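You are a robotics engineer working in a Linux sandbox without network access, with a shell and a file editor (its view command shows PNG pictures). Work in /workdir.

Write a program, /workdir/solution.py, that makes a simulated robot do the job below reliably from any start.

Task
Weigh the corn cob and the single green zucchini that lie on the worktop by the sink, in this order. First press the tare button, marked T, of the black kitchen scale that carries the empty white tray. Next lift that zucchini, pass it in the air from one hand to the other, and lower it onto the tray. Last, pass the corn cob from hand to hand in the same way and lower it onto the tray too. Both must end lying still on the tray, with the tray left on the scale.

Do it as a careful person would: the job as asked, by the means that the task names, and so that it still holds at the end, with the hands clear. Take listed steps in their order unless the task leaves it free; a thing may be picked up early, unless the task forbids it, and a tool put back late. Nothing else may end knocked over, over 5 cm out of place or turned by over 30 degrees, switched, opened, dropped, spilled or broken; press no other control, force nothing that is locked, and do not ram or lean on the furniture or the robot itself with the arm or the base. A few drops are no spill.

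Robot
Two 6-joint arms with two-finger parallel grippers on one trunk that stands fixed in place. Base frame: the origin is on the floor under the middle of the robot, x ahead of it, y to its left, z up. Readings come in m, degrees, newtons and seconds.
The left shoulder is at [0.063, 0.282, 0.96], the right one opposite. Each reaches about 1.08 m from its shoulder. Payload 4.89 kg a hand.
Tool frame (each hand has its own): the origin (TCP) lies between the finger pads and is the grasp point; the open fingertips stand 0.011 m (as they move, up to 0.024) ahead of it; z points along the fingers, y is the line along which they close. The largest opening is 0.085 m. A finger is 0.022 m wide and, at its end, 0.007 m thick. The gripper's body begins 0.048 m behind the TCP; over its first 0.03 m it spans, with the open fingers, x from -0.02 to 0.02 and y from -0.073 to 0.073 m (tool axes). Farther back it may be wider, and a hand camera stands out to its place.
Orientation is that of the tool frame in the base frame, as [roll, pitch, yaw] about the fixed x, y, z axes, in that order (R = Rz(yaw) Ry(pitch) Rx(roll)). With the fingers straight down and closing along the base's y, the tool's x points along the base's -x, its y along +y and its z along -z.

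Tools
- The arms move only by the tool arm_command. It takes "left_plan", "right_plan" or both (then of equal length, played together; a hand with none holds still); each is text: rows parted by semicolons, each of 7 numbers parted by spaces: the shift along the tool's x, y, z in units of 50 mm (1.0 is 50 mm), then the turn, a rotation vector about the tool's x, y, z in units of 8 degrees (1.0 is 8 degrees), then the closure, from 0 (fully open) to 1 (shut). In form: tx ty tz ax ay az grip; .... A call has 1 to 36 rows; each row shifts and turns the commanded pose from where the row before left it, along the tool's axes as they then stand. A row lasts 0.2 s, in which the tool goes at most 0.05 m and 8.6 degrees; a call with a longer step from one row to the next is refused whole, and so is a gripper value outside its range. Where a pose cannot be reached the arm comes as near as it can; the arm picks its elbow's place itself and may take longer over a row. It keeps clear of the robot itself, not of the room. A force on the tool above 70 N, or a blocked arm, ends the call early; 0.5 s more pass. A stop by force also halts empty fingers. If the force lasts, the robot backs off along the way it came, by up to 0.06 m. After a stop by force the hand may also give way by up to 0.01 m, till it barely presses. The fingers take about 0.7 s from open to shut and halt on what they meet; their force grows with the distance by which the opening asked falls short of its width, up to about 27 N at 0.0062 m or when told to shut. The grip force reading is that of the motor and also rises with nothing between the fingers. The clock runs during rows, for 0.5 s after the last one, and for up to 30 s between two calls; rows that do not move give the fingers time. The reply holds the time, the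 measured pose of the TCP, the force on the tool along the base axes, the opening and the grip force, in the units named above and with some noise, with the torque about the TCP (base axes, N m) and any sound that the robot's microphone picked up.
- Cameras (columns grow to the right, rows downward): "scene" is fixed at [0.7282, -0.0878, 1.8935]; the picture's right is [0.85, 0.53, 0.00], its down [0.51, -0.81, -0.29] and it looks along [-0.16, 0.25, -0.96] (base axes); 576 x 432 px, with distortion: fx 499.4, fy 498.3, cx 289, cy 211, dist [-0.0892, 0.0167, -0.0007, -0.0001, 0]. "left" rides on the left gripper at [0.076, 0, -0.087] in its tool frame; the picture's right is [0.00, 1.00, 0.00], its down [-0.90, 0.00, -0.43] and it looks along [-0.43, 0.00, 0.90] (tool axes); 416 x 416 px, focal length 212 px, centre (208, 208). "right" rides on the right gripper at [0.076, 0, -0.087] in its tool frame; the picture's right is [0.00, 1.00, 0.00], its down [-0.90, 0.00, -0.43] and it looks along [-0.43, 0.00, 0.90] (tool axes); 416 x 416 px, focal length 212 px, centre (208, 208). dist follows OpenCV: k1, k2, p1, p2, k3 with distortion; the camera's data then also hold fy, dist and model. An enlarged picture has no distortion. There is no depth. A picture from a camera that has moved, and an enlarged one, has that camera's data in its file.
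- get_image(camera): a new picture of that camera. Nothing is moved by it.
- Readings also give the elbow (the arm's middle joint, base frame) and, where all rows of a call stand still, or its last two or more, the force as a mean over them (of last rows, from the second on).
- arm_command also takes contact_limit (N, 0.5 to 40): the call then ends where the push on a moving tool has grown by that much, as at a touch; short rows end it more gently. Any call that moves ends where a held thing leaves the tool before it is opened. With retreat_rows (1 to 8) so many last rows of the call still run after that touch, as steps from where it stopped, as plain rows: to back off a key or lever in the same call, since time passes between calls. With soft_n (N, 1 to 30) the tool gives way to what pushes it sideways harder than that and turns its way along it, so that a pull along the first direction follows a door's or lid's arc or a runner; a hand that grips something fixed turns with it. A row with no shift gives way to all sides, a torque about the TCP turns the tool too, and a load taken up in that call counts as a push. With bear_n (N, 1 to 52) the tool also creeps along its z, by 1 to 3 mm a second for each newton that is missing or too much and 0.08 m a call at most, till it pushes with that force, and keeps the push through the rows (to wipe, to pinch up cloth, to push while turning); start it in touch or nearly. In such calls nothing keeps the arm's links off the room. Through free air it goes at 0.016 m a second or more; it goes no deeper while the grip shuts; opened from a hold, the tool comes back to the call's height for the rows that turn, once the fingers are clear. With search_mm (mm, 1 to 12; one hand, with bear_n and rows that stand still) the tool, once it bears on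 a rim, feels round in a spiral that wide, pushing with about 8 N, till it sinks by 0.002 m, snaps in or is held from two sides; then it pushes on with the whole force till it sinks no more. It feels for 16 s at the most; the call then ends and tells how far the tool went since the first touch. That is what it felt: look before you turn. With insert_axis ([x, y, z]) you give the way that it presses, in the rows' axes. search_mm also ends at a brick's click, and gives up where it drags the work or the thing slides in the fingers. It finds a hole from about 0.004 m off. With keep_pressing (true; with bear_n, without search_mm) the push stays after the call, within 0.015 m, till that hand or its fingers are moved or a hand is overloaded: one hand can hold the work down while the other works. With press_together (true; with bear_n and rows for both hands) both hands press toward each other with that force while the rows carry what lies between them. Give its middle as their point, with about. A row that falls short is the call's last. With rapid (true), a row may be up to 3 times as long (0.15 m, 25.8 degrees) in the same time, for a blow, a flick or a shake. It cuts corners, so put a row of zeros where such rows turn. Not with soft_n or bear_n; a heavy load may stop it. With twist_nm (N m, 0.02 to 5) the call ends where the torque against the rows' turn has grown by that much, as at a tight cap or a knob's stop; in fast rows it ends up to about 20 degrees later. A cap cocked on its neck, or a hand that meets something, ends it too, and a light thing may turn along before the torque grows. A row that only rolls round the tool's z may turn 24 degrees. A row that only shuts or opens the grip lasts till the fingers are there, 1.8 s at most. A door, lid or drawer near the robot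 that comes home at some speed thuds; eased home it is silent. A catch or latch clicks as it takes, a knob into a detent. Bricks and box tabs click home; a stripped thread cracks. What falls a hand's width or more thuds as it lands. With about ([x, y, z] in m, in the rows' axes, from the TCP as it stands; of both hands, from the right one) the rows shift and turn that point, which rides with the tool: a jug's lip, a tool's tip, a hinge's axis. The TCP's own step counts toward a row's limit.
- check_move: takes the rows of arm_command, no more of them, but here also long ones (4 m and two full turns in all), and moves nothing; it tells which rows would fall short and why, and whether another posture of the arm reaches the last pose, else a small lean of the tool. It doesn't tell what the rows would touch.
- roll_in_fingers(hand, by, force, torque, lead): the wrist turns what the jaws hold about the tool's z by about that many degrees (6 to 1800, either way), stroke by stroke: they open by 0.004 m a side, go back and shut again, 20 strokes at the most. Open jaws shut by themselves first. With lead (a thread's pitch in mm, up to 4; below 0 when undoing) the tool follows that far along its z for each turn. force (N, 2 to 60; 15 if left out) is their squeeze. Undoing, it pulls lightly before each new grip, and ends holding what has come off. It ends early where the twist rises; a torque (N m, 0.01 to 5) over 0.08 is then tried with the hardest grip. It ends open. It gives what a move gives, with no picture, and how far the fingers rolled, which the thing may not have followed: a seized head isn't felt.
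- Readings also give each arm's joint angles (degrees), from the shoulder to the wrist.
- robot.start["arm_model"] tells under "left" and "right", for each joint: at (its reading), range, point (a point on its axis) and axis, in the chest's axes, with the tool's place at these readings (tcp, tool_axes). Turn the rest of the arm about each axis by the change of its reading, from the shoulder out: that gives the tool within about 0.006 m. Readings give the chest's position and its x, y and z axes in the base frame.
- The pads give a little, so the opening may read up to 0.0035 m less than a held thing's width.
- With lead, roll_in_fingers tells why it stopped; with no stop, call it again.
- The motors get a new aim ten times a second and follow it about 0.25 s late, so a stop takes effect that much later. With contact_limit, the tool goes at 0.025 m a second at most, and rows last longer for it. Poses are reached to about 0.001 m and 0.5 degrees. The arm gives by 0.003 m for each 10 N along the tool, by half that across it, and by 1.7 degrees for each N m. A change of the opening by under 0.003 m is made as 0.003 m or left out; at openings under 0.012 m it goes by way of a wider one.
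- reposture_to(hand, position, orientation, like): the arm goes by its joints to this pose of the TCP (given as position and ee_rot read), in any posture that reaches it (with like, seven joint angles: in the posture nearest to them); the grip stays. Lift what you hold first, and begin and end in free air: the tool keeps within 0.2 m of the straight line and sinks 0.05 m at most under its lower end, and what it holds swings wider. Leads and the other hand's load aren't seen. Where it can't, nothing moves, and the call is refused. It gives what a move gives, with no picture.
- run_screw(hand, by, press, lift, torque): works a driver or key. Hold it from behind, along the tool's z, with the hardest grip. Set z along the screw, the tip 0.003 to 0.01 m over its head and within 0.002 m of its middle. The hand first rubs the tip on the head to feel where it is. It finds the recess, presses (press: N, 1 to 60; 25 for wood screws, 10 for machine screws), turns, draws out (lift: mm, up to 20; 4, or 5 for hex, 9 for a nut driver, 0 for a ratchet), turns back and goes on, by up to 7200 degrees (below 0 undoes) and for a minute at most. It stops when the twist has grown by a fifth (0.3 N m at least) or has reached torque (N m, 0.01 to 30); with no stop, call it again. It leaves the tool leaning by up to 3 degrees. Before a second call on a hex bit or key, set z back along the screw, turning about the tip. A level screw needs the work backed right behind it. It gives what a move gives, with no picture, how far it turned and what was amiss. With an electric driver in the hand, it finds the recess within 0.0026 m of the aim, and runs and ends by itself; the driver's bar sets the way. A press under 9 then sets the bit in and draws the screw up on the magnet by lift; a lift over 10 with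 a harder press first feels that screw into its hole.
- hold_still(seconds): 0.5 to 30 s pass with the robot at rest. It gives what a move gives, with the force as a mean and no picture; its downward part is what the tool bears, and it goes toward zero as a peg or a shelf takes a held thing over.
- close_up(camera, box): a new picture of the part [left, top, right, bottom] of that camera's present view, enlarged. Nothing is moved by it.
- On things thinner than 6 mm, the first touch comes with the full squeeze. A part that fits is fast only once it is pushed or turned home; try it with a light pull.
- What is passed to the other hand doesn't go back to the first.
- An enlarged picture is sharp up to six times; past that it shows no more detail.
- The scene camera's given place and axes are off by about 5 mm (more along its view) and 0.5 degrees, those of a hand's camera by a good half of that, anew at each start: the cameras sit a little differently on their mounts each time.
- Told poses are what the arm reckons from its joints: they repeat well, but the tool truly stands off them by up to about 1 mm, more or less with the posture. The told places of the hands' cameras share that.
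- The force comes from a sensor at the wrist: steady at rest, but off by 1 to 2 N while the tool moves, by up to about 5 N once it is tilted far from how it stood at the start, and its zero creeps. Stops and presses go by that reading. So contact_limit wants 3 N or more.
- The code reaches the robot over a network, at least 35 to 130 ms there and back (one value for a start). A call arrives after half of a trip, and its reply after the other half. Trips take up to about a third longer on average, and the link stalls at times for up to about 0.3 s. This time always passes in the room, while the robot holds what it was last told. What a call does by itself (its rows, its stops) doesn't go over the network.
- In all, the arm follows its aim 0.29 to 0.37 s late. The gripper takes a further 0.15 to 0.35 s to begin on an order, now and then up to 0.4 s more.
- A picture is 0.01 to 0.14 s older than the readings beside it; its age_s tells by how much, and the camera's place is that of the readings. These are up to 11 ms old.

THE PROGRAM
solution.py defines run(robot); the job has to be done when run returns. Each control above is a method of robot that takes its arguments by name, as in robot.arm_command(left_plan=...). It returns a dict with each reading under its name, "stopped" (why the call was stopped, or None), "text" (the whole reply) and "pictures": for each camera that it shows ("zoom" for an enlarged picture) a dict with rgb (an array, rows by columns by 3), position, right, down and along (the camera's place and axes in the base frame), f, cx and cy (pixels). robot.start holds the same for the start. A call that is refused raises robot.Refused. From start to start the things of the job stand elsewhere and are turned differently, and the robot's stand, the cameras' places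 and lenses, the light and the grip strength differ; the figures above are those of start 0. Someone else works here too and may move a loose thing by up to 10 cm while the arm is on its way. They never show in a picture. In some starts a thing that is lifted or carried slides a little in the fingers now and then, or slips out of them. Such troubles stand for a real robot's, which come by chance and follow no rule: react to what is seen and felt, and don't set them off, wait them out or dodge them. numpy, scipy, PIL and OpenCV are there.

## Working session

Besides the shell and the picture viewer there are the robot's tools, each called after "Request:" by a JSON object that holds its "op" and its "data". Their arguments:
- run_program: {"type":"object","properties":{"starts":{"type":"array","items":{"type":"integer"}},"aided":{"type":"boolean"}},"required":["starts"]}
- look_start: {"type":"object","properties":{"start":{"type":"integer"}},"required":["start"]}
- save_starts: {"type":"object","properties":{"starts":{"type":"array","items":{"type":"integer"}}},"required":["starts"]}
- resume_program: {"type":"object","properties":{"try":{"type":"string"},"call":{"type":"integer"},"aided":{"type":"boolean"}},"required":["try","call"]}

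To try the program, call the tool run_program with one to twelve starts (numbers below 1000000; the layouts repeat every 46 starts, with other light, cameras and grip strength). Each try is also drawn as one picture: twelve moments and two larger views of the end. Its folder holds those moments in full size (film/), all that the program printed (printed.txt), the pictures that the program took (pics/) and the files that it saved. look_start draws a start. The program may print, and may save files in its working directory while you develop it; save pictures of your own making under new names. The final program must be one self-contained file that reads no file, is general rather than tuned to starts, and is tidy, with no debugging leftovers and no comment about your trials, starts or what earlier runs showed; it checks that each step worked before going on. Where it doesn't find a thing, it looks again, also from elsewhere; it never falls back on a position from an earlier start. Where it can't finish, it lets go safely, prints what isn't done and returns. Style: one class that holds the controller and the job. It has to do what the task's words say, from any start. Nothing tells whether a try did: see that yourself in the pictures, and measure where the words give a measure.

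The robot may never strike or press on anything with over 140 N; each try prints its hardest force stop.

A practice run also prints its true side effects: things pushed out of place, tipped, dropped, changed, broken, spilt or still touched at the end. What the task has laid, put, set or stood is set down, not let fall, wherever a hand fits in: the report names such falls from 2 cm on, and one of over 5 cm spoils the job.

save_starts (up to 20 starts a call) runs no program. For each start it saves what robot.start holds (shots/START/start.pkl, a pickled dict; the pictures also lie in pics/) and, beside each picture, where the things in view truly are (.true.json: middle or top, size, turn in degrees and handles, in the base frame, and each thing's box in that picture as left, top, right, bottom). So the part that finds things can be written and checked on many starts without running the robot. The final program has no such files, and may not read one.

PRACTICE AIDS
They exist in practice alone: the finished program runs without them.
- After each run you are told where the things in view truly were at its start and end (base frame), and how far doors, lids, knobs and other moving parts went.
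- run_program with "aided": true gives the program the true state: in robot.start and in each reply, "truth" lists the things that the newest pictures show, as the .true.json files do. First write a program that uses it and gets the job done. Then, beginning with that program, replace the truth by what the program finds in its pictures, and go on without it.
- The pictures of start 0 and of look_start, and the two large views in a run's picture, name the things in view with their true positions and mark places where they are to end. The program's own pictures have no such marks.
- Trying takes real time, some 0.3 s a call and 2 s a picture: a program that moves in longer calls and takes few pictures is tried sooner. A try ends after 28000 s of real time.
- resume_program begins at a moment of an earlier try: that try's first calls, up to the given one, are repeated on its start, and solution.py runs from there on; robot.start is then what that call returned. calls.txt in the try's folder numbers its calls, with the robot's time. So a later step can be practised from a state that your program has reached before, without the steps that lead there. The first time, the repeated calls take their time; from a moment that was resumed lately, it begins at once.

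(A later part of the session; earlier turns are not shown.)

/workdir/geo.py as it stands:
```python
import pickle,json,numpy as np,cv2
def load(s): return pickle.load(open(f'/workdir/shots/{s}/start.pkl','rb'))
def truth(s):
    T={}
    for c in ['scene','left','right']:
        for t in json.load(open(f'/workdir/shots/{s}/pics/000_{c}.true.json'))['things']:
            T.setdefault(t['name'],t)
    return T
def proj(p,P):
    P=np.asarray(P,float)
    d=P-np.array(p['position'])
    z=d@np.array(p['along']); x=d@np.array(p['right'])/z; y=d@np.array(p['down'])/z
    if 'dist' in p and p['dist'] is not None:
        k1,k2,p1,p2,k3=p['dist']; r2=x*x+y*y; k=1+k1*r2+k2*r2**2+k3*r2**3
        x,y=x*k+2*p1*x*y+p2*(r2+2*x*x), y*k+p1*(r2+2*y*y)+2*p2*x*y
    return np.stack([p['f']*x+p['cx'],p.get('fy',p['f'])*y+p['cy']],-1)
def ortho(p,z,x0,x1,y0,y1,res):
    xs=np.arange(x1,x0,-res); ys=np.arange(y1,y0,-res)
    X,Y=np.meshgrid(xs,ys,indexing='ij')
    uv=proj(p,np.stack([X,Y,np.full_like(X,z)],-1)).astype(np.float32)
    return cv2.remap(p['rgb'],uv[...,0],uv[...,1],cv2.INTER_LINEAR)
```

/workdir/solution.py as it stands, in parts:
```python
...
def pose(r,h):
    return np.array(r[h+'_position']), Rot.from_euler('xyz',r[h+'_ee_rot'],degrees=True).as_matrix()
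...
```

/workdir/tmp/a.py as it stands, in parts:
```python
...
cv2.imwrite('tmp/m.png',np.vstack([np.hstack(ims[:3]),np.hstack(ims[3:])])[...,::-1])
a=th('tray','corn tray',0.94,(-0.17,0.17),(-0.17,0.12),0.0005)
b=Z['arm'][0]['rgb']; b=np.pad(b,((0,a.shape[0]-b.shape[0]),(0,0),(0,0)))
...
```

View /workdir/tmp/m.png

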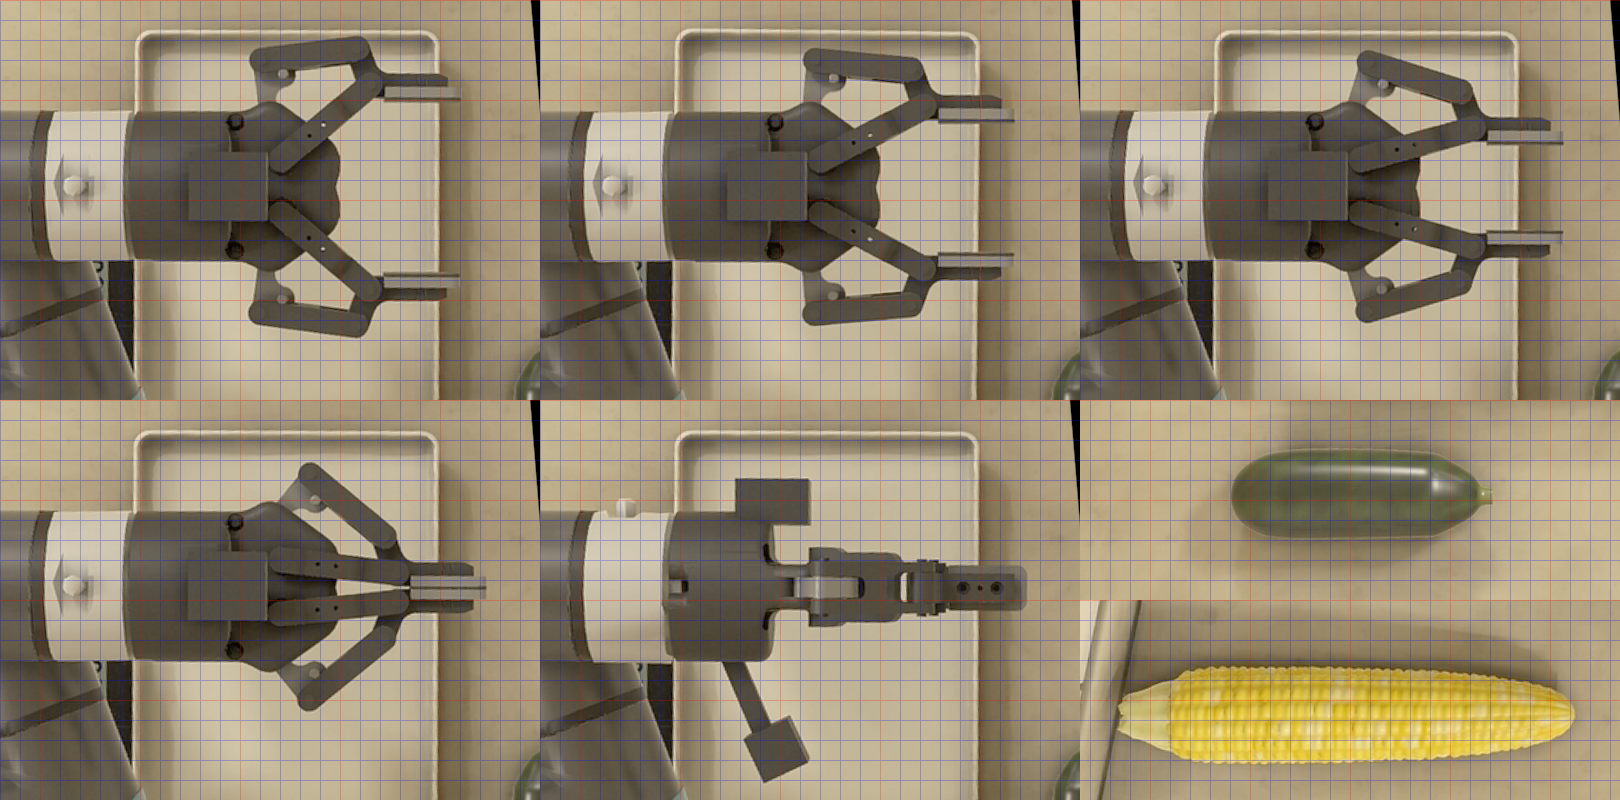

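View /workdir/tmp/m2.png

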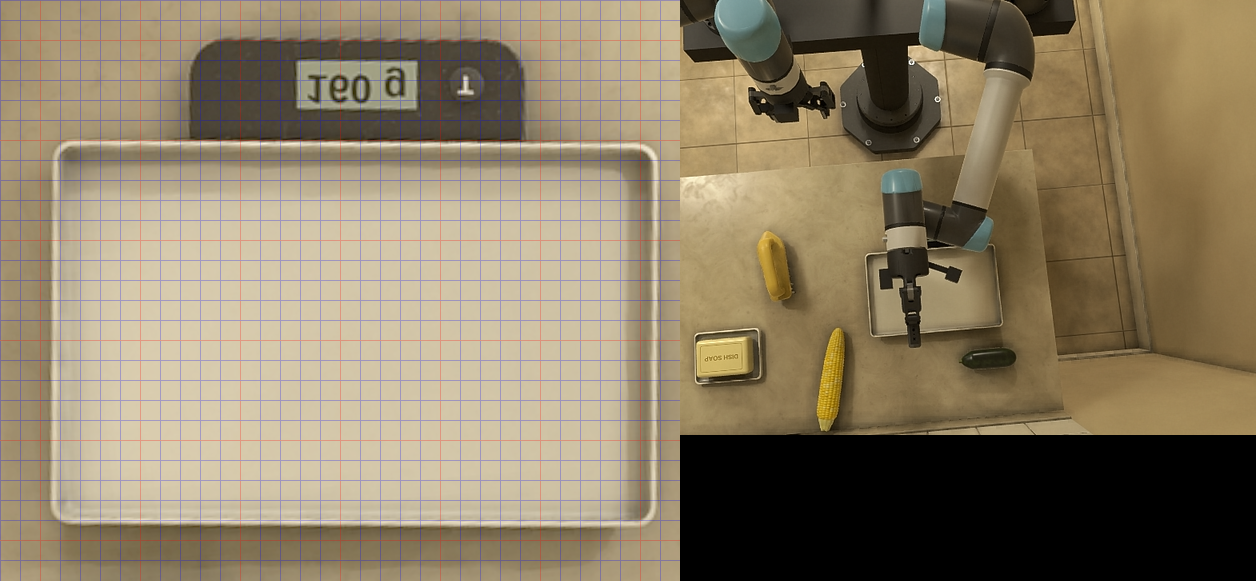

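```bash
cd /workdir; cat > tmp/b.py <<'E'
import sys; sys.path.insert(0,'/workdir')
from geo import *
from scipy.spatial.transform import Rotation as Rot
def fk(m,q,chest):
    T=np.eye(4)
    for a,p,at,v in zip(m['axis'],m['point'],m['at'],q):
        a=np.array(a)
        if not a.any(): continue
        R=Rot.from_rotvec(a/np.linalg.norm(a)*np.radians(v-at)).as_matrix(); M=np.eye(4); M[:3,:3]=R; M[:3,3]=p-R@np.array(p); T=T@M
    return T[:3,:3]@m['tcp']+T[:3,3]+chest, T[:3,:3]@np.array(m['tool_axes']).T
def ik(s,p,R,L1=0.4251,L2=0.3922,D=0.134,L5=0.1,L6=0.242):
    z=R[:,2];W=p-L6*z-np.array([0.06,s*0.42,0.96]); r=np.hypot(W[0],W[1])
    b=np.arctan2(W[1],W[0])+s*np.arcsin(D/r); e=np.array([np.cos(b),np.sin(b),0]); n=np.array([-np.sin(b),np.cos(b),0])
    u=np.cross(z,n); u/=np.linalg.norm(u); psi=np.arctan2(-u[2],u@e)
    ro=W@e-L5*u@e; h=W[2]-L5*u[2]
    q4=np.arccos((ro*ro+h*h-L1*L1-L2*L2)/(2*L1*L2)); q2=np.arctan2(ro,h)-np.arctan2(L2*np.sin(q4),L1+L2*np.cos(q4))
    q7=np.arctan2(np.cross(-u,R[:,0])@(-s*z),-u@R[:,0])
    return np.degrees([-s*b,q2,q4,q2+q4-psi,np.arccos(-s*z@n),q7])
for S in [pickle.load(open('runs/003_start0/log.pkl','rb')),pickle.load(open('runs/004_start6/log.pkl','rb'))[0]]:
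  for r in S[::2]:
    for h,s in (('left',1),('right',-1)):
        m=S[0]['arm_model'][h]; p,R=fk(m,r[h+'_joint angles'],np.array(r['chest position']))
        Rm=Rot.from_euler('xyz',r[h+'_ee_rot'],degrees=True).as_matrix()
        print(h,np.round((p-r[h+'_position'])*1000,1),np.round(np.degrees(Rot.from_matrix(R.T@Rm).magnitude()),2),np.round(ik(s,np.array(r[h+'_position']),Rm)-np.delete(r[h+'_joint angles'],2),1))
for s in (0,5,11):
    m=load(s)['arm_model']['left']; P=np.array(m['point']); A=np.array(m['axis']); n=A[1]
    fl=lambda v:np.linalg.norm(v-n*(v@n))
    print(fl(P[3]-P[1]),fl(P[4]-P[3]),(P[5]-P[0])@n,(P[6]-P[5])@A[5],(np.array(m['tcp'])-P[5])@np.array(m['tool_axes'])[2])
S,Z=pickle.load(open('runs/004_start6/log.pkl','rb'))
for n,key in (('zuc','zucchini'),('corn','corn cob')):
    p,r,T=Z[n]; t={x['name']:x for x in T}[key]; y=np.radians(t['yaw']); o=np.array(t['centre'])
    A,B=np.meshgrid(np.arange(-0.13,0.13,0.00025),np.arange(-0.04,0.04,0.00025))
    uv=proj(p,o+A[...,None]*np.array([np.cos(y),np.sin(y),0])+B[...,None]*np.array([-np.sin(y),np.cos(y),0])).astype(np.float32)
    im=cv2.remap(p['rgb'],uv[...,0],uv[...,1],cv2.INTER_LINEAR).astype(float)
    m=(im[...,0]<65) if n=='zuc' else ((im[...,2]/im[...,0]<0.4)|(im[...,1]>160))
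    k,l,st,_=cv2.connectedComponentsWithStats(m.astype(np.uint8)); m=l==1+np.argmax(st[1:,4])
    xs=np.where(m.any(0))[0]; print(n,A[0,xs[0]],A[0,xs[-1]])
    print([(round((x-xs[0])*0.25),round(float(np.ptp(np.where(m[:,x])[0])*0.125),1)) for x in xs[4::20]])
ims=[]
for s in (0,6,7,19,23,29):
    d=load(s)['pictures']
    o=ortho(d['left'],0.0,0.2,1.4,0.2,1.1,0.004).copy(); o2=ortho(d['scene'],0.91,0.5,1.3,0.2,1.1,0.004).copy()
    for im in (o,o2):
        for y in np.arange(0.3,1.1,0.1): cv2.line(im,(int((1.1-y)/0.004),0),(int((1.1-y)/0.004),8),(255,0,0),1)
    ims.append(np.vstack([o,o2]))
cv2.imwrite('tmp/m.png',np.hstack(ims)[...,::-1])
E
python3 tmp/b.py
```

```text
left [-0.3 -0.3 -0. ] 0.01 [-0. -0.  0.  0.  0. -0.]
right [-0.2 -0.1  0.1] 0.1 [ 0.  -0.   0.1  0.1  0.  -0.1]
left [-0.2 -0.3 -0. ] 0.01 [-0.  -0.   0.1  0.   0.  -0. ]
right [-0.4  0.3 -0.3] 0.04 [-0.  -0.1  0.2  0.1 -0.  -0. ]
left [-0.2 -0.3 -0. ] 0.01 [-0.  -0.   0.1  0.   0.  -0. ]
right [ 0.3 -0.4  0.2] 0.14 [ 0.  -0.   0.1 -0.   0.  -0.1]
left [-0.4 -0.1 -0. ] 0.01 [ 0. -0.  0.  0.  0.  0.]
right [-0.2 -0.1  0.3] 0.13 [-0.  -0.   0.1 -0.  -0.   0.1]
left [-0.3  0.2  0.1] 0.03 [ 0.  -0.   0.1  0.1  0.   0. ]
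right [ 0.1 -0.5 -0.4] 0.1 [ 0.  -0.1  0.1  0.  -0.  -0.1]
left [-0.4  0.1 -0. ] 0.04 [ 0.  -0.   0.   0.1 -0.   0. ]
right [-0.4  0.5 -0.3] 0.03 [-0.1 -0.   0.1  0.  -0.  -0.1]
left [ 0.   0.6 -0.4] 0.03 [ 0.  -0.1  0.1  0.1 -0.   0.1]
right [ 0.  -0.5 -0.4] 0.1 [ 0.  -0.   0.   0.  -0.  -0.1]
left [-0.4 -0.4 -0.6] 0.1 [-0.  -0.   0.   0.1 -0.  -0. ]
right [ 0.1 -0.4 -0.3] 0.01 [ 0. -0.  0. -0.  0.  0.]
left [0.2 0.3 1. ] 0.06 [ 0.  -0.   0.2  0.1  0.   0. ]
right [ 0.1 -0.5 -0.3] 0.1 [ 0.  -0.   0.  -0.   0.  -0.1]
left [-0.3 -0.6 -0.1] 0.09 [-0.  -0.   0.1  0.1 -0.  -0.1]
right [ 0.1 -0.5 -0.3] 0.1 [ 0.  -0.   0.  -0.   0.  -0.1]
left [ 0.2 -0.  -0.3] 0.01 [ 0.  -0.1  0.2  0.1  0.  -0. ]
right [ 0.1 -0.5 -0.3] 0.1 [ 0.  -0.   0.  -0.   0.  -0.1]
left [-0.2 -0.6 -0.3] 0.07 [-0.  -0.1  0.1  0.1 -0.  -0.1]
right [ 0.1 -0.5 -0.3] 0.01 [ 0. -0.  0. -0.  0.  0.]
0.4250369547419729 0.392029040211942 -0.13397217 0.09998021000000001 0.24195012000000002
0.4249582766283292 0.39195560905787846 -0.13400251999999999 0.10007235000000002 0.24207467
0.42504734212429013 0.39201230637045237 -0.13395770999999998 0.09997653 0.24202036000000002
zuc -0.05899999999999994 0.06400000000000017
[(1, 5.9), (6, 12.6), (11, 16.0), (16, 18.8), (21, 20.0), (26, 20.6), (31, 21.0), (36, 21.2), (41, 21.2), (46, 21.2), (51, 21.4), (56, 21.1), (61, 21.1), (66, 21.0), (71, 20.9), (76, 20.9), (81, 20.6), (86, 20.5), (91, 20.2), (96, 20.0), (101, 19.4), (106, 17.1), (111, 14.8), (116, 11.9), (121, 7.8)]
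corn -0.11474999999999999 0.11275000000000021
[(1, 6.4), (6, 12.0), (11, 13.5), (16, 15.5), (21, 17.5), (26, 19.1), (31, 22.5), (36, 23.4), (41, 23.8), (46, 24.6), (51, 25.1), (56, 25.6), (61, 25.8), (66, 25.9), (71, 25.5), (76, 25.2), (81, 25.5), (86, 25.4), (91, 25.8), (96, 25.6), (101, 25.5), (106, 24.9), (111, 25.2), (116, 25.0), (121, 24.9), (126, 25.1), (131, 23.9), (136, 24.5), (141, 23.8), (146, 23.5), (151, 23.5), (156, 23.5), (161, 22.6), (166, 22.4), (171, 21.8), (176, 21.9), (181, 21.2), (186, 20.9), (191, 19.4), (196, 18.9), (201, 18.1), (206, 16.2), (211, 15.0), (216, 13.4), (221, 10.0), (226, 4.8)]
```

View /workdir/tmp/m.png

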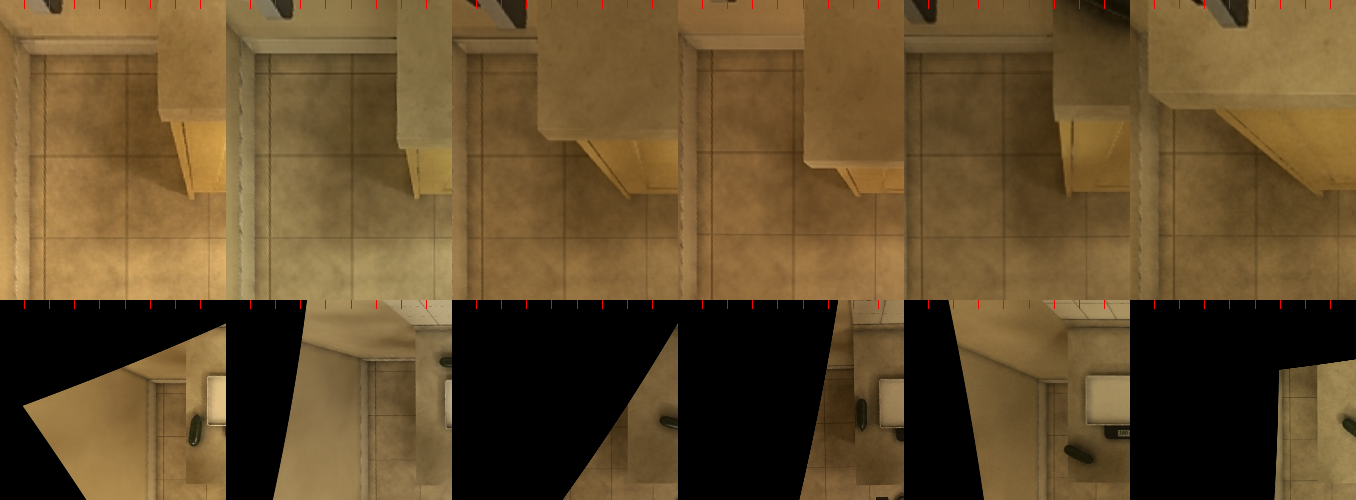

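```bash
cd /workdir; cat > tmp/c.py <<'E'
import sys; sys.path.insert(0,'/workdir')
from geo import *
def samp(p,P):
    uv=proj(p,P).astype(np.float32)
    ok=(uv[...,0]>0)&(uv[...,0]<p['rgb'].shape[1]-1)&(uv[...,1]>0)&(uv[...,1]<p['rgb'].shape[0]-1)
    return cv2.remap(cv2.GaussianBlur(p['rgb'].astype(np.float32),(0,0),1),uv[...,0],uv[...,1],cv2.INTER_LINEAR)[ok]
def patch(c,yaw,a,b,z):
    A,B=np.meshgrid(np.linspace(-a,a,20),np.linspace(-b,b,8)); y=np.radians(yaw)
    return np.stack([c[0]+A*np.cos(y)-B*np.sin(y),c[1]+A*np.sin(y)+B*np.cos(y),A*0+z],-1)
def feat(c,w):
    l=np.log((c+4)/(w+4)); return np.stack([l[:,1],l[:,1]-l[:,0],l[:,2]-(l[:,0]+l[:,1])/2],-1)
R={}
for s in range(30):
    p=load(s)['pictures']['scene']; T=truth(s)
    wt=samp(p,patch([0.88,-0.1],0,0.25,0.45,0.91)); w=np.median(wt,0)
    tr=T['corn tray']['centre']
    it={'top':wt,'tray':samp(p,patch(tr,90,0.12,0.07,0.93)),'zuc':samp(p,patch(T['zucchini']['centre'],T['zucchini']['yaw'],0.04,0.008,0.945)),
     'corn':samp(p,patch(T['corn cob']['centre'],T['corn cob']['yaw'],0.07,0.008,0.945)),'brush':samp(p,patch([tr[0]-0.087,tr[1]-0.359],10,0.05,0.008,0.97)),
     'scale':samp(p,patch([tr[0]-0.125,tr[1]+0.058],0,0.012,0.008,0.928)),'disp':samp(p,patch([tr[0]-0.126,tr[1]],0,0.008,0.024,0.928))}
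    if 'sponge' in T: it['sponge']=samp(p,patch(T['sponge']['centre'],0,0.015,0.015,0.94))
    for k,v in it.items():
        if len(v): R.setdefault(k,[]).append(np.median(feat(v,w),0) if k!='disp' else np.percentile(feat(v,w),80,axis=0))
    if s%5==0: print(s,w)
for k,v in R.items():
    v=np.array(v); print(k,len(v),'min',v.min(0).round(2),'med',np.median(v,0).round(2),'max',v.max(0).round(2))
rows=[]
for s in (3,10,17,27):
    p=load(s)['pictures']['scene']; wt=samp(p,patch([0.88,-0.1],0,0.25,0.45,0.91)); w=np.median(wt,0)
    o=cv2.GaussianBlur(ortho(p,0.93,0.5,1.25,-0.6,0.55,0.003).astype(np.float32),(0,0),0.7); f=feat(o.reshape(-1,3),w).reshape(o.shape)
    g=lambda a,k:np.repeat(np.clip(128+a*k,0,255)[...,None],3,2)
    rows.append(np.hstack([np.clip(o/w*140,0,255),g(f[...,0],100),g(f[...,1],400),g(f[...,2],250)]))
cv2.imwrite('tmp/m.png',np.vstack(rows).astype(np.uint8)[...,::-1])
for s in range(0,30,2):
  out=[]
  for h in ('left','right'):
    p=load(s)['pictures'][h]; g=cv2.GaussianBlur(p['rgb'][...,0].astype(np.float32),(0,0),0.7)
    for x0,x1 in ((105,150),(266,311)):
        win=g[225:262,x0:x1]; th=(np.percentile(win,3)+np.median(win[:8]))/2; m=win<th
        ys,xs=np.nonzero(m); out.append((int(ys.min()+225),int((xs.max() if x0<200 else xs.min())+x0)))
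  print(s,out)
E
python3 tmp/c.py
```

```text
0 [169.48796  138.37778   82.993835]
5 [128.45464  102.496635  60.015038]
10 [129.58533  99.69859  60.34375]
15 [115.04764  91.35858  56.83416]
20 [112.67329  89.39476  54.11059]
25 [156.41348  126.130516  77.12626 ]
top 30 min [-0.   -0.01 -0.02] med [-0.    0.    0.01] max [0.   0.02 0.05]
tray 30 min [-0.    0.01  0.05] med [0.28 0.06 0.15] max [0.35 0.07 0.19]
zuc 30 min [-1.44  0.03 -0.39] med [-1.18  0.11 -0.19] max [-0.8   0.15  0.05]
corn 30 min [-0.09 -0.1  -1.42] med [ 0.17 -0.07 -1.15] max [ 0.34 -0.04 -0.91]
scale 30 min [-1.54 -0.03 -0.09] med [-1.39 -0.    0.04] max [-1.21  0.05  0.09]
disp 30 min [-0.4   0.12  0.11] med [-0.21  0.15  0.19] max [-0.08  0.16  0.25]
brush 29 min [-0.43 -0.13 -0.86] med [ 0.04 -0.09 -0.72] max [ 0.3  -0.05 -0.56]
sponge 5 min [-0.59  0.51  0.04] med [-0.5   0.59  0.05] max [-0.45  0.61  0.09]
0 [(249, 130), (227, 281), (239, 128), (238, 277)]
2 [(248, 134), (248, 285), (248, 129), (248, 283)]
4 [(225, 149), (243, 276), (242, 149), (243, 266)]
6 [(241, 133), (228, 277), (243, 133), (242, 286)]
8 [(240, 138), (239, 284), (247, 132), (247, 287)]
10 [(225, 148), (242, 280), (245, 141), (245, 284)]
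12 [(243, 138), (243, 286), (242, 140), (241, 286)]
14 [(242, 136), (231, 280), (242, 149), (242, 278)]
16 [(238, 137), (238, 287), (237, 134), (238, 281)]
18 [(243, 139), (225, 285), (245, 132), (244, 280)]
20 [(236, 137), (235, 281), (239, 130), (240, 280)]
22 [(245, 133), (239, 266), (245, 149), (245, 269)]
24 [(225, 149), (243, 283), (248, 134), (227, 287)]
26 [(242, 138), (242, 281), (241, 131), (241, 282)]
28 [(245, 128), (245, 283), (245, 133), (244, 282)]
```

View /workdir/tmp/m.png

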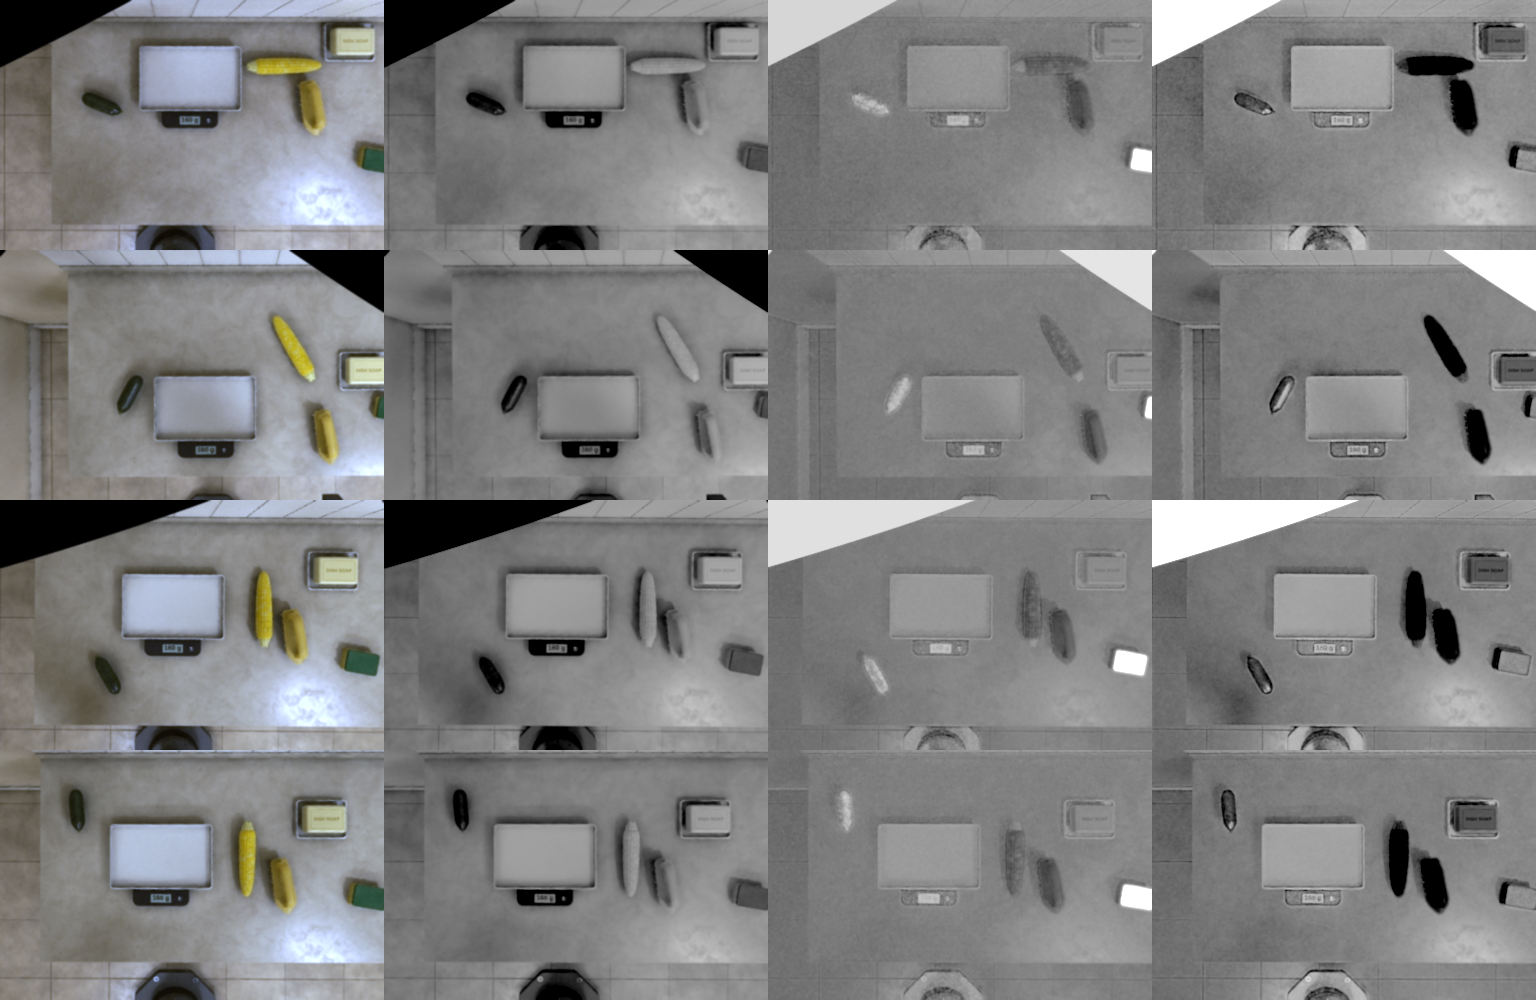

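```bash
cd /workdir; cat > tmp/d.py <<'E'
import sys; sys.path.insert(0,'/workdir')
from geo import *
def rd(f):
    p=json.load(open(f+'.json')); p['rgb']=cv2.imread(f+'.png')[...,::-1].copy(); return p
for cam,ns in (('left',['000','017','019','024','028']),('right',['000','003','007','012','029']),('scene',['000','004','030'])):
  for n in ns:
    p=rd(f'runs/003_start0/pics/{n}_{cam}'); out=[]
    for P in ([0.62,0.2,0.91],[0.68,0.1,0.91],[0.68,0.28,0.91]):
        u,v=proj(p,P).astype(int)
        out.append(p['rgb'][v-3:v+4,u-3:u+4].mean((0,1)).round() if 3<u<410 and 3<v<410 else None)
    print(cam,n,out)
ims=[]
for s in (8,12,16,28):
    p=load(s)['pictures']['left']; im=cv2.resize(p['rgb'][225:305,90:150],None,fx=6,fy=6,interpolation=cv2.INTER_CUBIC)
    ims.append((255*(im/255.)**0.7).astype(np.uint8))
cv2.imwrite('tmp/m.png',np.hstack(ims)[...,::-1])
E
python3 tmp/d.py
```

```text
left 000 [array([172., 135.,  79.]), array([182., 150.,  99.]), array([164., 128.,  75.])]
left 017 [array([210., 173., 115.]), None, array([167., 134.,  79.])]
left 019 [None, None, array([185., 149.,  90.])]
left 024 [array([219., 181., 121.]), None, array([177., 141.,  83.])]
left 028 [None, array([222., 180., 114.]), None]
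right 000 [array([152., 118.,  68.]), array([167., 134.,  81.]), array([150., 116.,  67.])]
right 003 [array([171., 137.,  82.]), array([146., 114.,  67.]), None]
right 007 [None, array([157., 124.,  73.]), None]
right 012 [array([172., 137.,  83.]), array([147., 116.,  67.]), None]
right 029 [array([197., 159.,  98.]), array([192., 155.,  95.]), array([186., 149.,  90.])]
scene 000 [array([149., 118.,  68.]), array([176., 144.,  87.]), array([143., 112.,  64.])]
scene 004 [array([180., 147.,  90.]), array([72., 61., 42.]), array([169., 138.,  82.])]
scene 030 [array([188., 155.,  96.]), array([185., 152.,  94.]), array([89., 76., 53.])]
```

View /workdir/tmp/m.png

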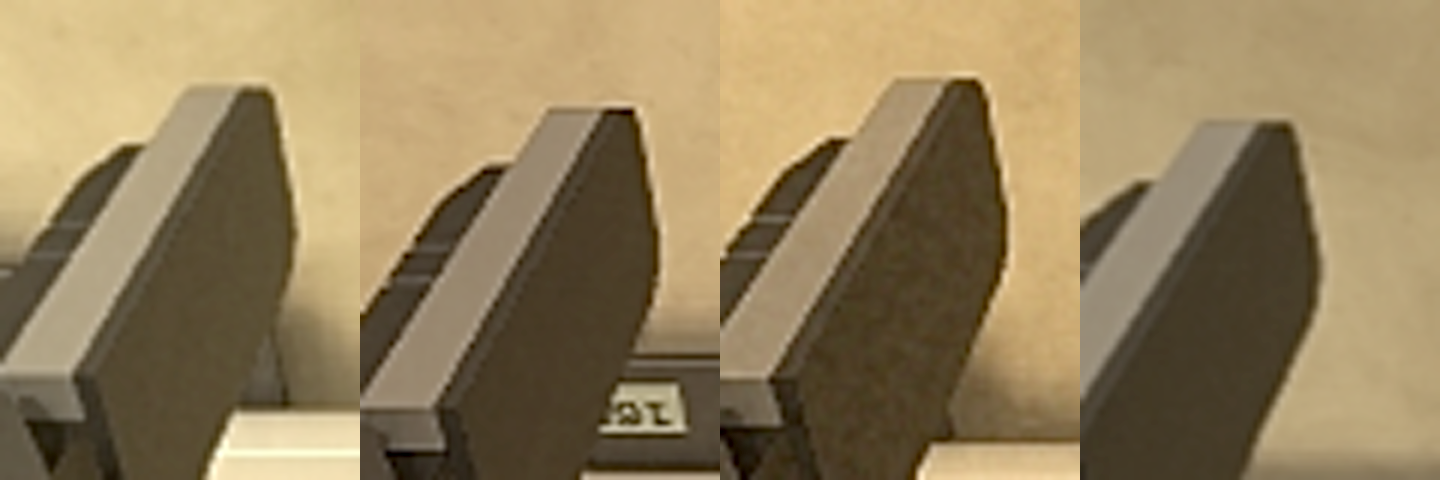

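Create /workdir/job.py:
```python
"""Tare a kitchen scale, then pass a zucchini and a corn cob from hand to hand onto its tray.

Poses are 4 x 4 matrices in the base frame, lengths are in metres and angles in degrees.
Solids are stood in for by spheres, given as rows of (x, y, z, radius).
"""

from types import SimpleNamespace

import cv2
import numpy as np
from numpy.linalg import inv, norm
from scipy.spatial import cKDTree
from scipy.spatial.transform import Rotation

# The robot.
SIDE = {"left": 1, "right": -1}
OTHER = {"left": "right", "right": "left"}
ARM_BASE = np.array([0.06, 0.42, 0.96])
UPPER_ARM, FOREARM, WRIST_OFFSET, WRIST_LINK, HAND_LENGTH = 0.425, 0.392, 0.134, 0.100, 0.242
REST_PLACE = np.array([0.36, 0.30, 1.20])
WIDE, SHUT = 0.085, 0.0
ROW_SHIFT, ROW_TURN, MAX_ROWS = 0.05, 8.0, 36

# The workplace. The scale's frame lies under its display, with x toward the tray.
WORKTOP, SCALE_TOP, BUTTON_TOP, TRAY_FLOOR, TRAY_RIM = 0.910, 0.928, 0.931, 0.931, 0.946
WORK_CENTRE, WORK_HALF = (0.88, -0.06), (0.35, 0.72)
WALL_X = 1.18
CLUTTER_HEIGHT = 0.085
SCALE_MIDDLE, SCALE_HALF = 0.086, (0.110, 0.085)
DISPLAY_HALF, BUTTON_Y = (0.0125, 0.030), -0.055
TRAY_MIDDLE, TRAY_HALF, TRAY_WALL = 0.126, (0.095, 0.150), 0.005

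# The vegetables, in the order of the job: (place along the axis, radius) in mm, where their
# telling colour begins, and how far from the middle a hand may hold them (best place first).
VEGETABLES = (
    dict(name="zucchini", coloured_from=-0.066, holds=(0.022, 0.030, 0.038),
         profile=((-65, 2), (-63.5, 7), (-59, 13.5), (-54, 17), (-49, 19.5), (-39, 21.5),
                  (-15, 22.2), (15, 21.5), (33, 20.5), (41, 17.5), (50, 13), (57, 7), (60, 3))),
    dict(name="corn cob", coloured_from=-0.088, holds=(0.026, 0.038, 0.050),
         profile=((-112, 7), (-100, 13), (-88, 18.5), (-81, 22), (-60, 24), (-15, 24), (20, 23),
                  (50, 21), (75, 18), (92, 14.5), (104, 10), (110, 5), (112, 1))),
)

# The manner of working.
STAND_OFF, LIFT = 0.08, 0.06
HAND_SPACING = 0.044
WANTED_GAP = 0.012
ATTEMPTS = 6


class WeighingJob:
    """Finds the things, plans the two arms' moves and carries out the weighing."""

    def __init__(self, robot):
        self.robot = robot
        self.readings = robot.start
        self.aim = {hand: self._tool(hand) for hand in SIDE}
        self.opening = {hand: WIDE for hand in SIDE}
        self.camera_shift = {camera: np.zeros(3) for camera in ("left", "right", "scene")}
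        self.scale = self.tray = self.clutter = None
        self.bumps = np.empty((0, 3))
        self.things = [self._describe(**kind) for kind in VEGETABLES]

    @staticmethod
    def _describe(name, coloured_from, holds, profile):
        """A vegetable's shape, with its axis along x, and what is known of its whereabouts."""
        stations, radii = np.array(profile).T / 1000
        angles = np.linspace(0, 2 * np.pi, 20, endpoint=False)
        skin = [(s, r * np.cos(a), r * np.sin(a))
                for s, r in zip(stations, radii) if s >= coloured_from for a in angles]
        core = np.linspace(stations[0] + 0.012, stations[-1] - 0.012, 11)
        spheres = np.column_stack([core, 0 * core, 0 * core, np.interp(core, stations, radii)])
        return SimpleNamespace(
            name=name, stations=stations, radii=radii, radius=radii.max(), holds=holds,
            coloured_from=coloured_from, skin=np.array(skin), spheres=spheres,
            lying=None, holder=None, in_hand=None, taker=None, set_down=False)

    # ------------------------------------------------------------------ the job

    def work(self):
        """Does the whole job, or lets go safely and prints what is left undone."""
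        undone = ["pressing the tare button"] + [f"weighing the {t.name}" for t in self.things]
        try:
            self._get_ready()
            self._tare()
            undone.pop(0)
            for thing in self.things:
                self._weigh(thing)
                undone.pop(0)
            undone.append("leaving both vegetables still on the tray, and the tray on the scale")
            self._check_result()
        except (RuntimeError, self.robot.Refused) as trouble:
            print(f"Giving up: {trouble}.")
            try:
                self._let_go()
            except (RuntimeError, self.robot.Refused) as further:
                print(f"The hands could not be cleared: {further}.")
            print(f"Not done: {'; '.join(undone)}.")
        else:
            print("Done: the zucchini and the corn cob lie still on the tared scale's tray.")

    def _get_ready(self):
        for hand in SIDE:
            self._grip(hand, WIDE)
            self._rest(hand)
            self._calibrate(hand)

    def _tare(self):
        """Presses T until the display shows a single digit."""
        for _ in range(ATTEMPTS):
            try:
                self._survey()
                self._press_button()
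                print("The scale is tared.")
                return
            except RuntimeError as trouble:
                print(f"Taring: {trouble}.")
                self._let_go()
        raise RuntimeError("the scale could not be tared")

    def _press_button(self):
        hand, press = self._plan_press()
        self._travel(hand, self._backed(press))
        scale, _ = self._read_panel(self._look(hand), self.scale)
        shift = (scale - self.scale) @ [0, BUTTON_Y, 0, 1]
        if norm(shift) > 0.03:
            raise RuntimeError("the scale has been moved")
        self.camera_shift["scene"] += shift[:3]
        self.scale, self.tray, press = (
            self._pose(*shift[:3]) @ pose for pose in (self.scale, self.tray, press))
        self._grip(hand, SHUT)
        self._glide(hand, self._pose(z=0.012) @ press)
        touched = self._glide(hand, self._pose(z=-0.007) @ press, step=0.002, contact_limit=6)
        self._glide(hand, self._pose(z=0.02) @ press)
        self._glide(hand, self._backed(press))
        self._grip(hand, WIDE)
        _, zeroed = self._read_panel(self._look(hand), self.scale)
        if not (touched and zeroed):
            raise RuntimeError("the display has not gone to zero")

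    def _weigh(self, thing):
        """Gets one vegetable onto the tray; once passed on, it stays with the second hand."""
        for attempt in range(ATTEMPTS + 1):
            self._survey(thing)
            if thing.set_down and self._on_tray(thing):
                print(f"The {thing.name} lies on the tray.")
                return
            if attempt == ATTEMPTS:
                break
            try:
                self._pick_up(thing)
                if thing.taker is None:
                    self._pass_over(thing)
                self._put_down(thing, *self._tray_spots(thing))
                thing.set_down = True
            except RuntimeError as trouble:
                print(f"Weighing the {thing.name}: {trouble}.")
                self._let_go()
        raise RuntimeError(f"the {thing.name} could not be put on the tray")

    def _check_result(self):
        """Waits until both vegetables lie still on the tray, and puts back one that has left it."""
        for _ in range(2 * ATTEMPTS):
            before = [thing.lying for thing in self.things]
            self._note(self.robot.hold_still(seconds=2))
            self._survey(*self.things)
            strays = [thing for thing in self.things if not self._on_tray(thing)]
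            if strays:
                self._weigh(strays[0])
            elif all(old is not None and norm(thing.lying[:2, 3] - old[:2, 3]) < 0.002
                     for thing, old in zip(self.things, before)):
                break
        else:
            raise RuntimeError("the vegetables do not come to rest on the tray")
        middle = (inv(self.scale) @ self.tray)[:2, 3] - (SCALE_MIDDLE, 0)
        if np.any(np.abs(middle) > SCALE_HALF):
            raise RuntimeError("the tray has left the scale")

    def _pick_up(self, thing):
        """Looks from close by, following the vegetable if it was moved, then takes and lifts it."""
        hands = [thing.taker] if thing.taker else list(SIDE)
        plan = self._plan_pick(thing, hands)
        hand = plan.hand
        for _ in range(ATTEMPTS):
            self._travel(hand, self._backed(plan.tool))
            if not self._find(thing, self._look(hand), near=thing.lying):
                raise RuntimeError("it is no longer where it was seen")
            plan = self._plan_pick(thing, [hand])
            if self._is_near(self.aim[hand], self._backed(plan.tool), 0.025, 25):
                break
        else:
            raise RuntimeError("it keeps moving")
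        self._travel(hand, self._backed(plan.tool))
        self._grip(hand, plan.opening)
        self._glide(hand, self._backed(plan.tool, 0.05))
        if self._glide(hand, plan.tool, step=0.005, contact_limit=6):
            if not self._is_near(self._tool(hand), plan.tool, 0.004, 3):
                self.bumps = np.vstack([self.bumps, self._lowest_finger(hand)])
                raise RuntimeError("the fingers met something on the way down")
        thing.set_down = False
        self._take_hold(thing, hand, plan.grip)
        if abs(self._held_at(thing)) > thing.holds[-1] + 0.008:
            self._release(thing, hand, plan.opening)
            raise RuntimeError("the hold was too near its end")
        self._glide(hand, self._lifted(self.aim[hand]), step=0.012)
        thing.lying = None
        self._track(thing, [hand])

    def _pass_over(self, thing):
        """Brings the hands together; the first lets go only when the second has a firm hold."""
        giver, taker = thing.holder, OTHER[thing.holder]
        for _ in range(ATTEMPTS):
            plan = self._plan_meeting(thing)
            self._travel(giver, plan.giver)
            self._travel(taker, self._backed(plan.taker))
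            self._track(thing, [giver, taker])
            target = self._tool(giver) @ thing.in_hand @ plan.turn @ plan.grip
            if self._is_near(target, plan.taker, 0.008, 10):
                self._glide(taker, self._backed(target, 0.05))
                bumped = self._glide(taker, target, step=0.005, contact_limit=6)
                self._check_hold()
                if not bumped:
                    self._grip(taker, SHUT)
                    if self._has_hold(taker, thing):
                        break
                    self._grip(taker, WIDE)
                self._glide(taker, self._backed(target))
            self._rest(taker)
            self._track(thing, [giver])
        else:
            raise RuntimeError("the second hand got no hold")
        thing.holder, thing.taker, thing.in_hand = taker, taker, inv(plan.grip)
        self._grip(giver, WIDE)
        self._glide(giver, self._backed(self.aim[giver]), step=0.015)
        self._track(thing, [taker, giver])
        self._rest(giver)
        print(f"The {thing.name} has passed from the {giver} hand to the {taker}.")

    def _put_down(self, thing, spots, spot_cost):
        """Lowers the held vegetable onto one of the spots until it is felt to rest there."""
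        hand = thing.holder
        for _ in range(ATTEMPTS):
            hold = inv(thing.in_hand)
            plan = self._plan_placing(thing, hand, hold[None], 0, spots, spot_cost)
            self._travel(hand, self._lifted(plan.tool))
            self._track(thing, [hand])
            tool = plan.tool @ inv(hold) @ inv(thing.in_hand)
            if self._is_near(tool, plan.tool, 0.004, 4):
                break
        self._glide(hand, self._lifted(tool, 0.014), step=0.012)
        if not self._glide(hand, self._pose(z=-0.02) @ tool, step=0.0015, contact_limit=3.5):
            raise RuntimeError("it was not felt to touch down")
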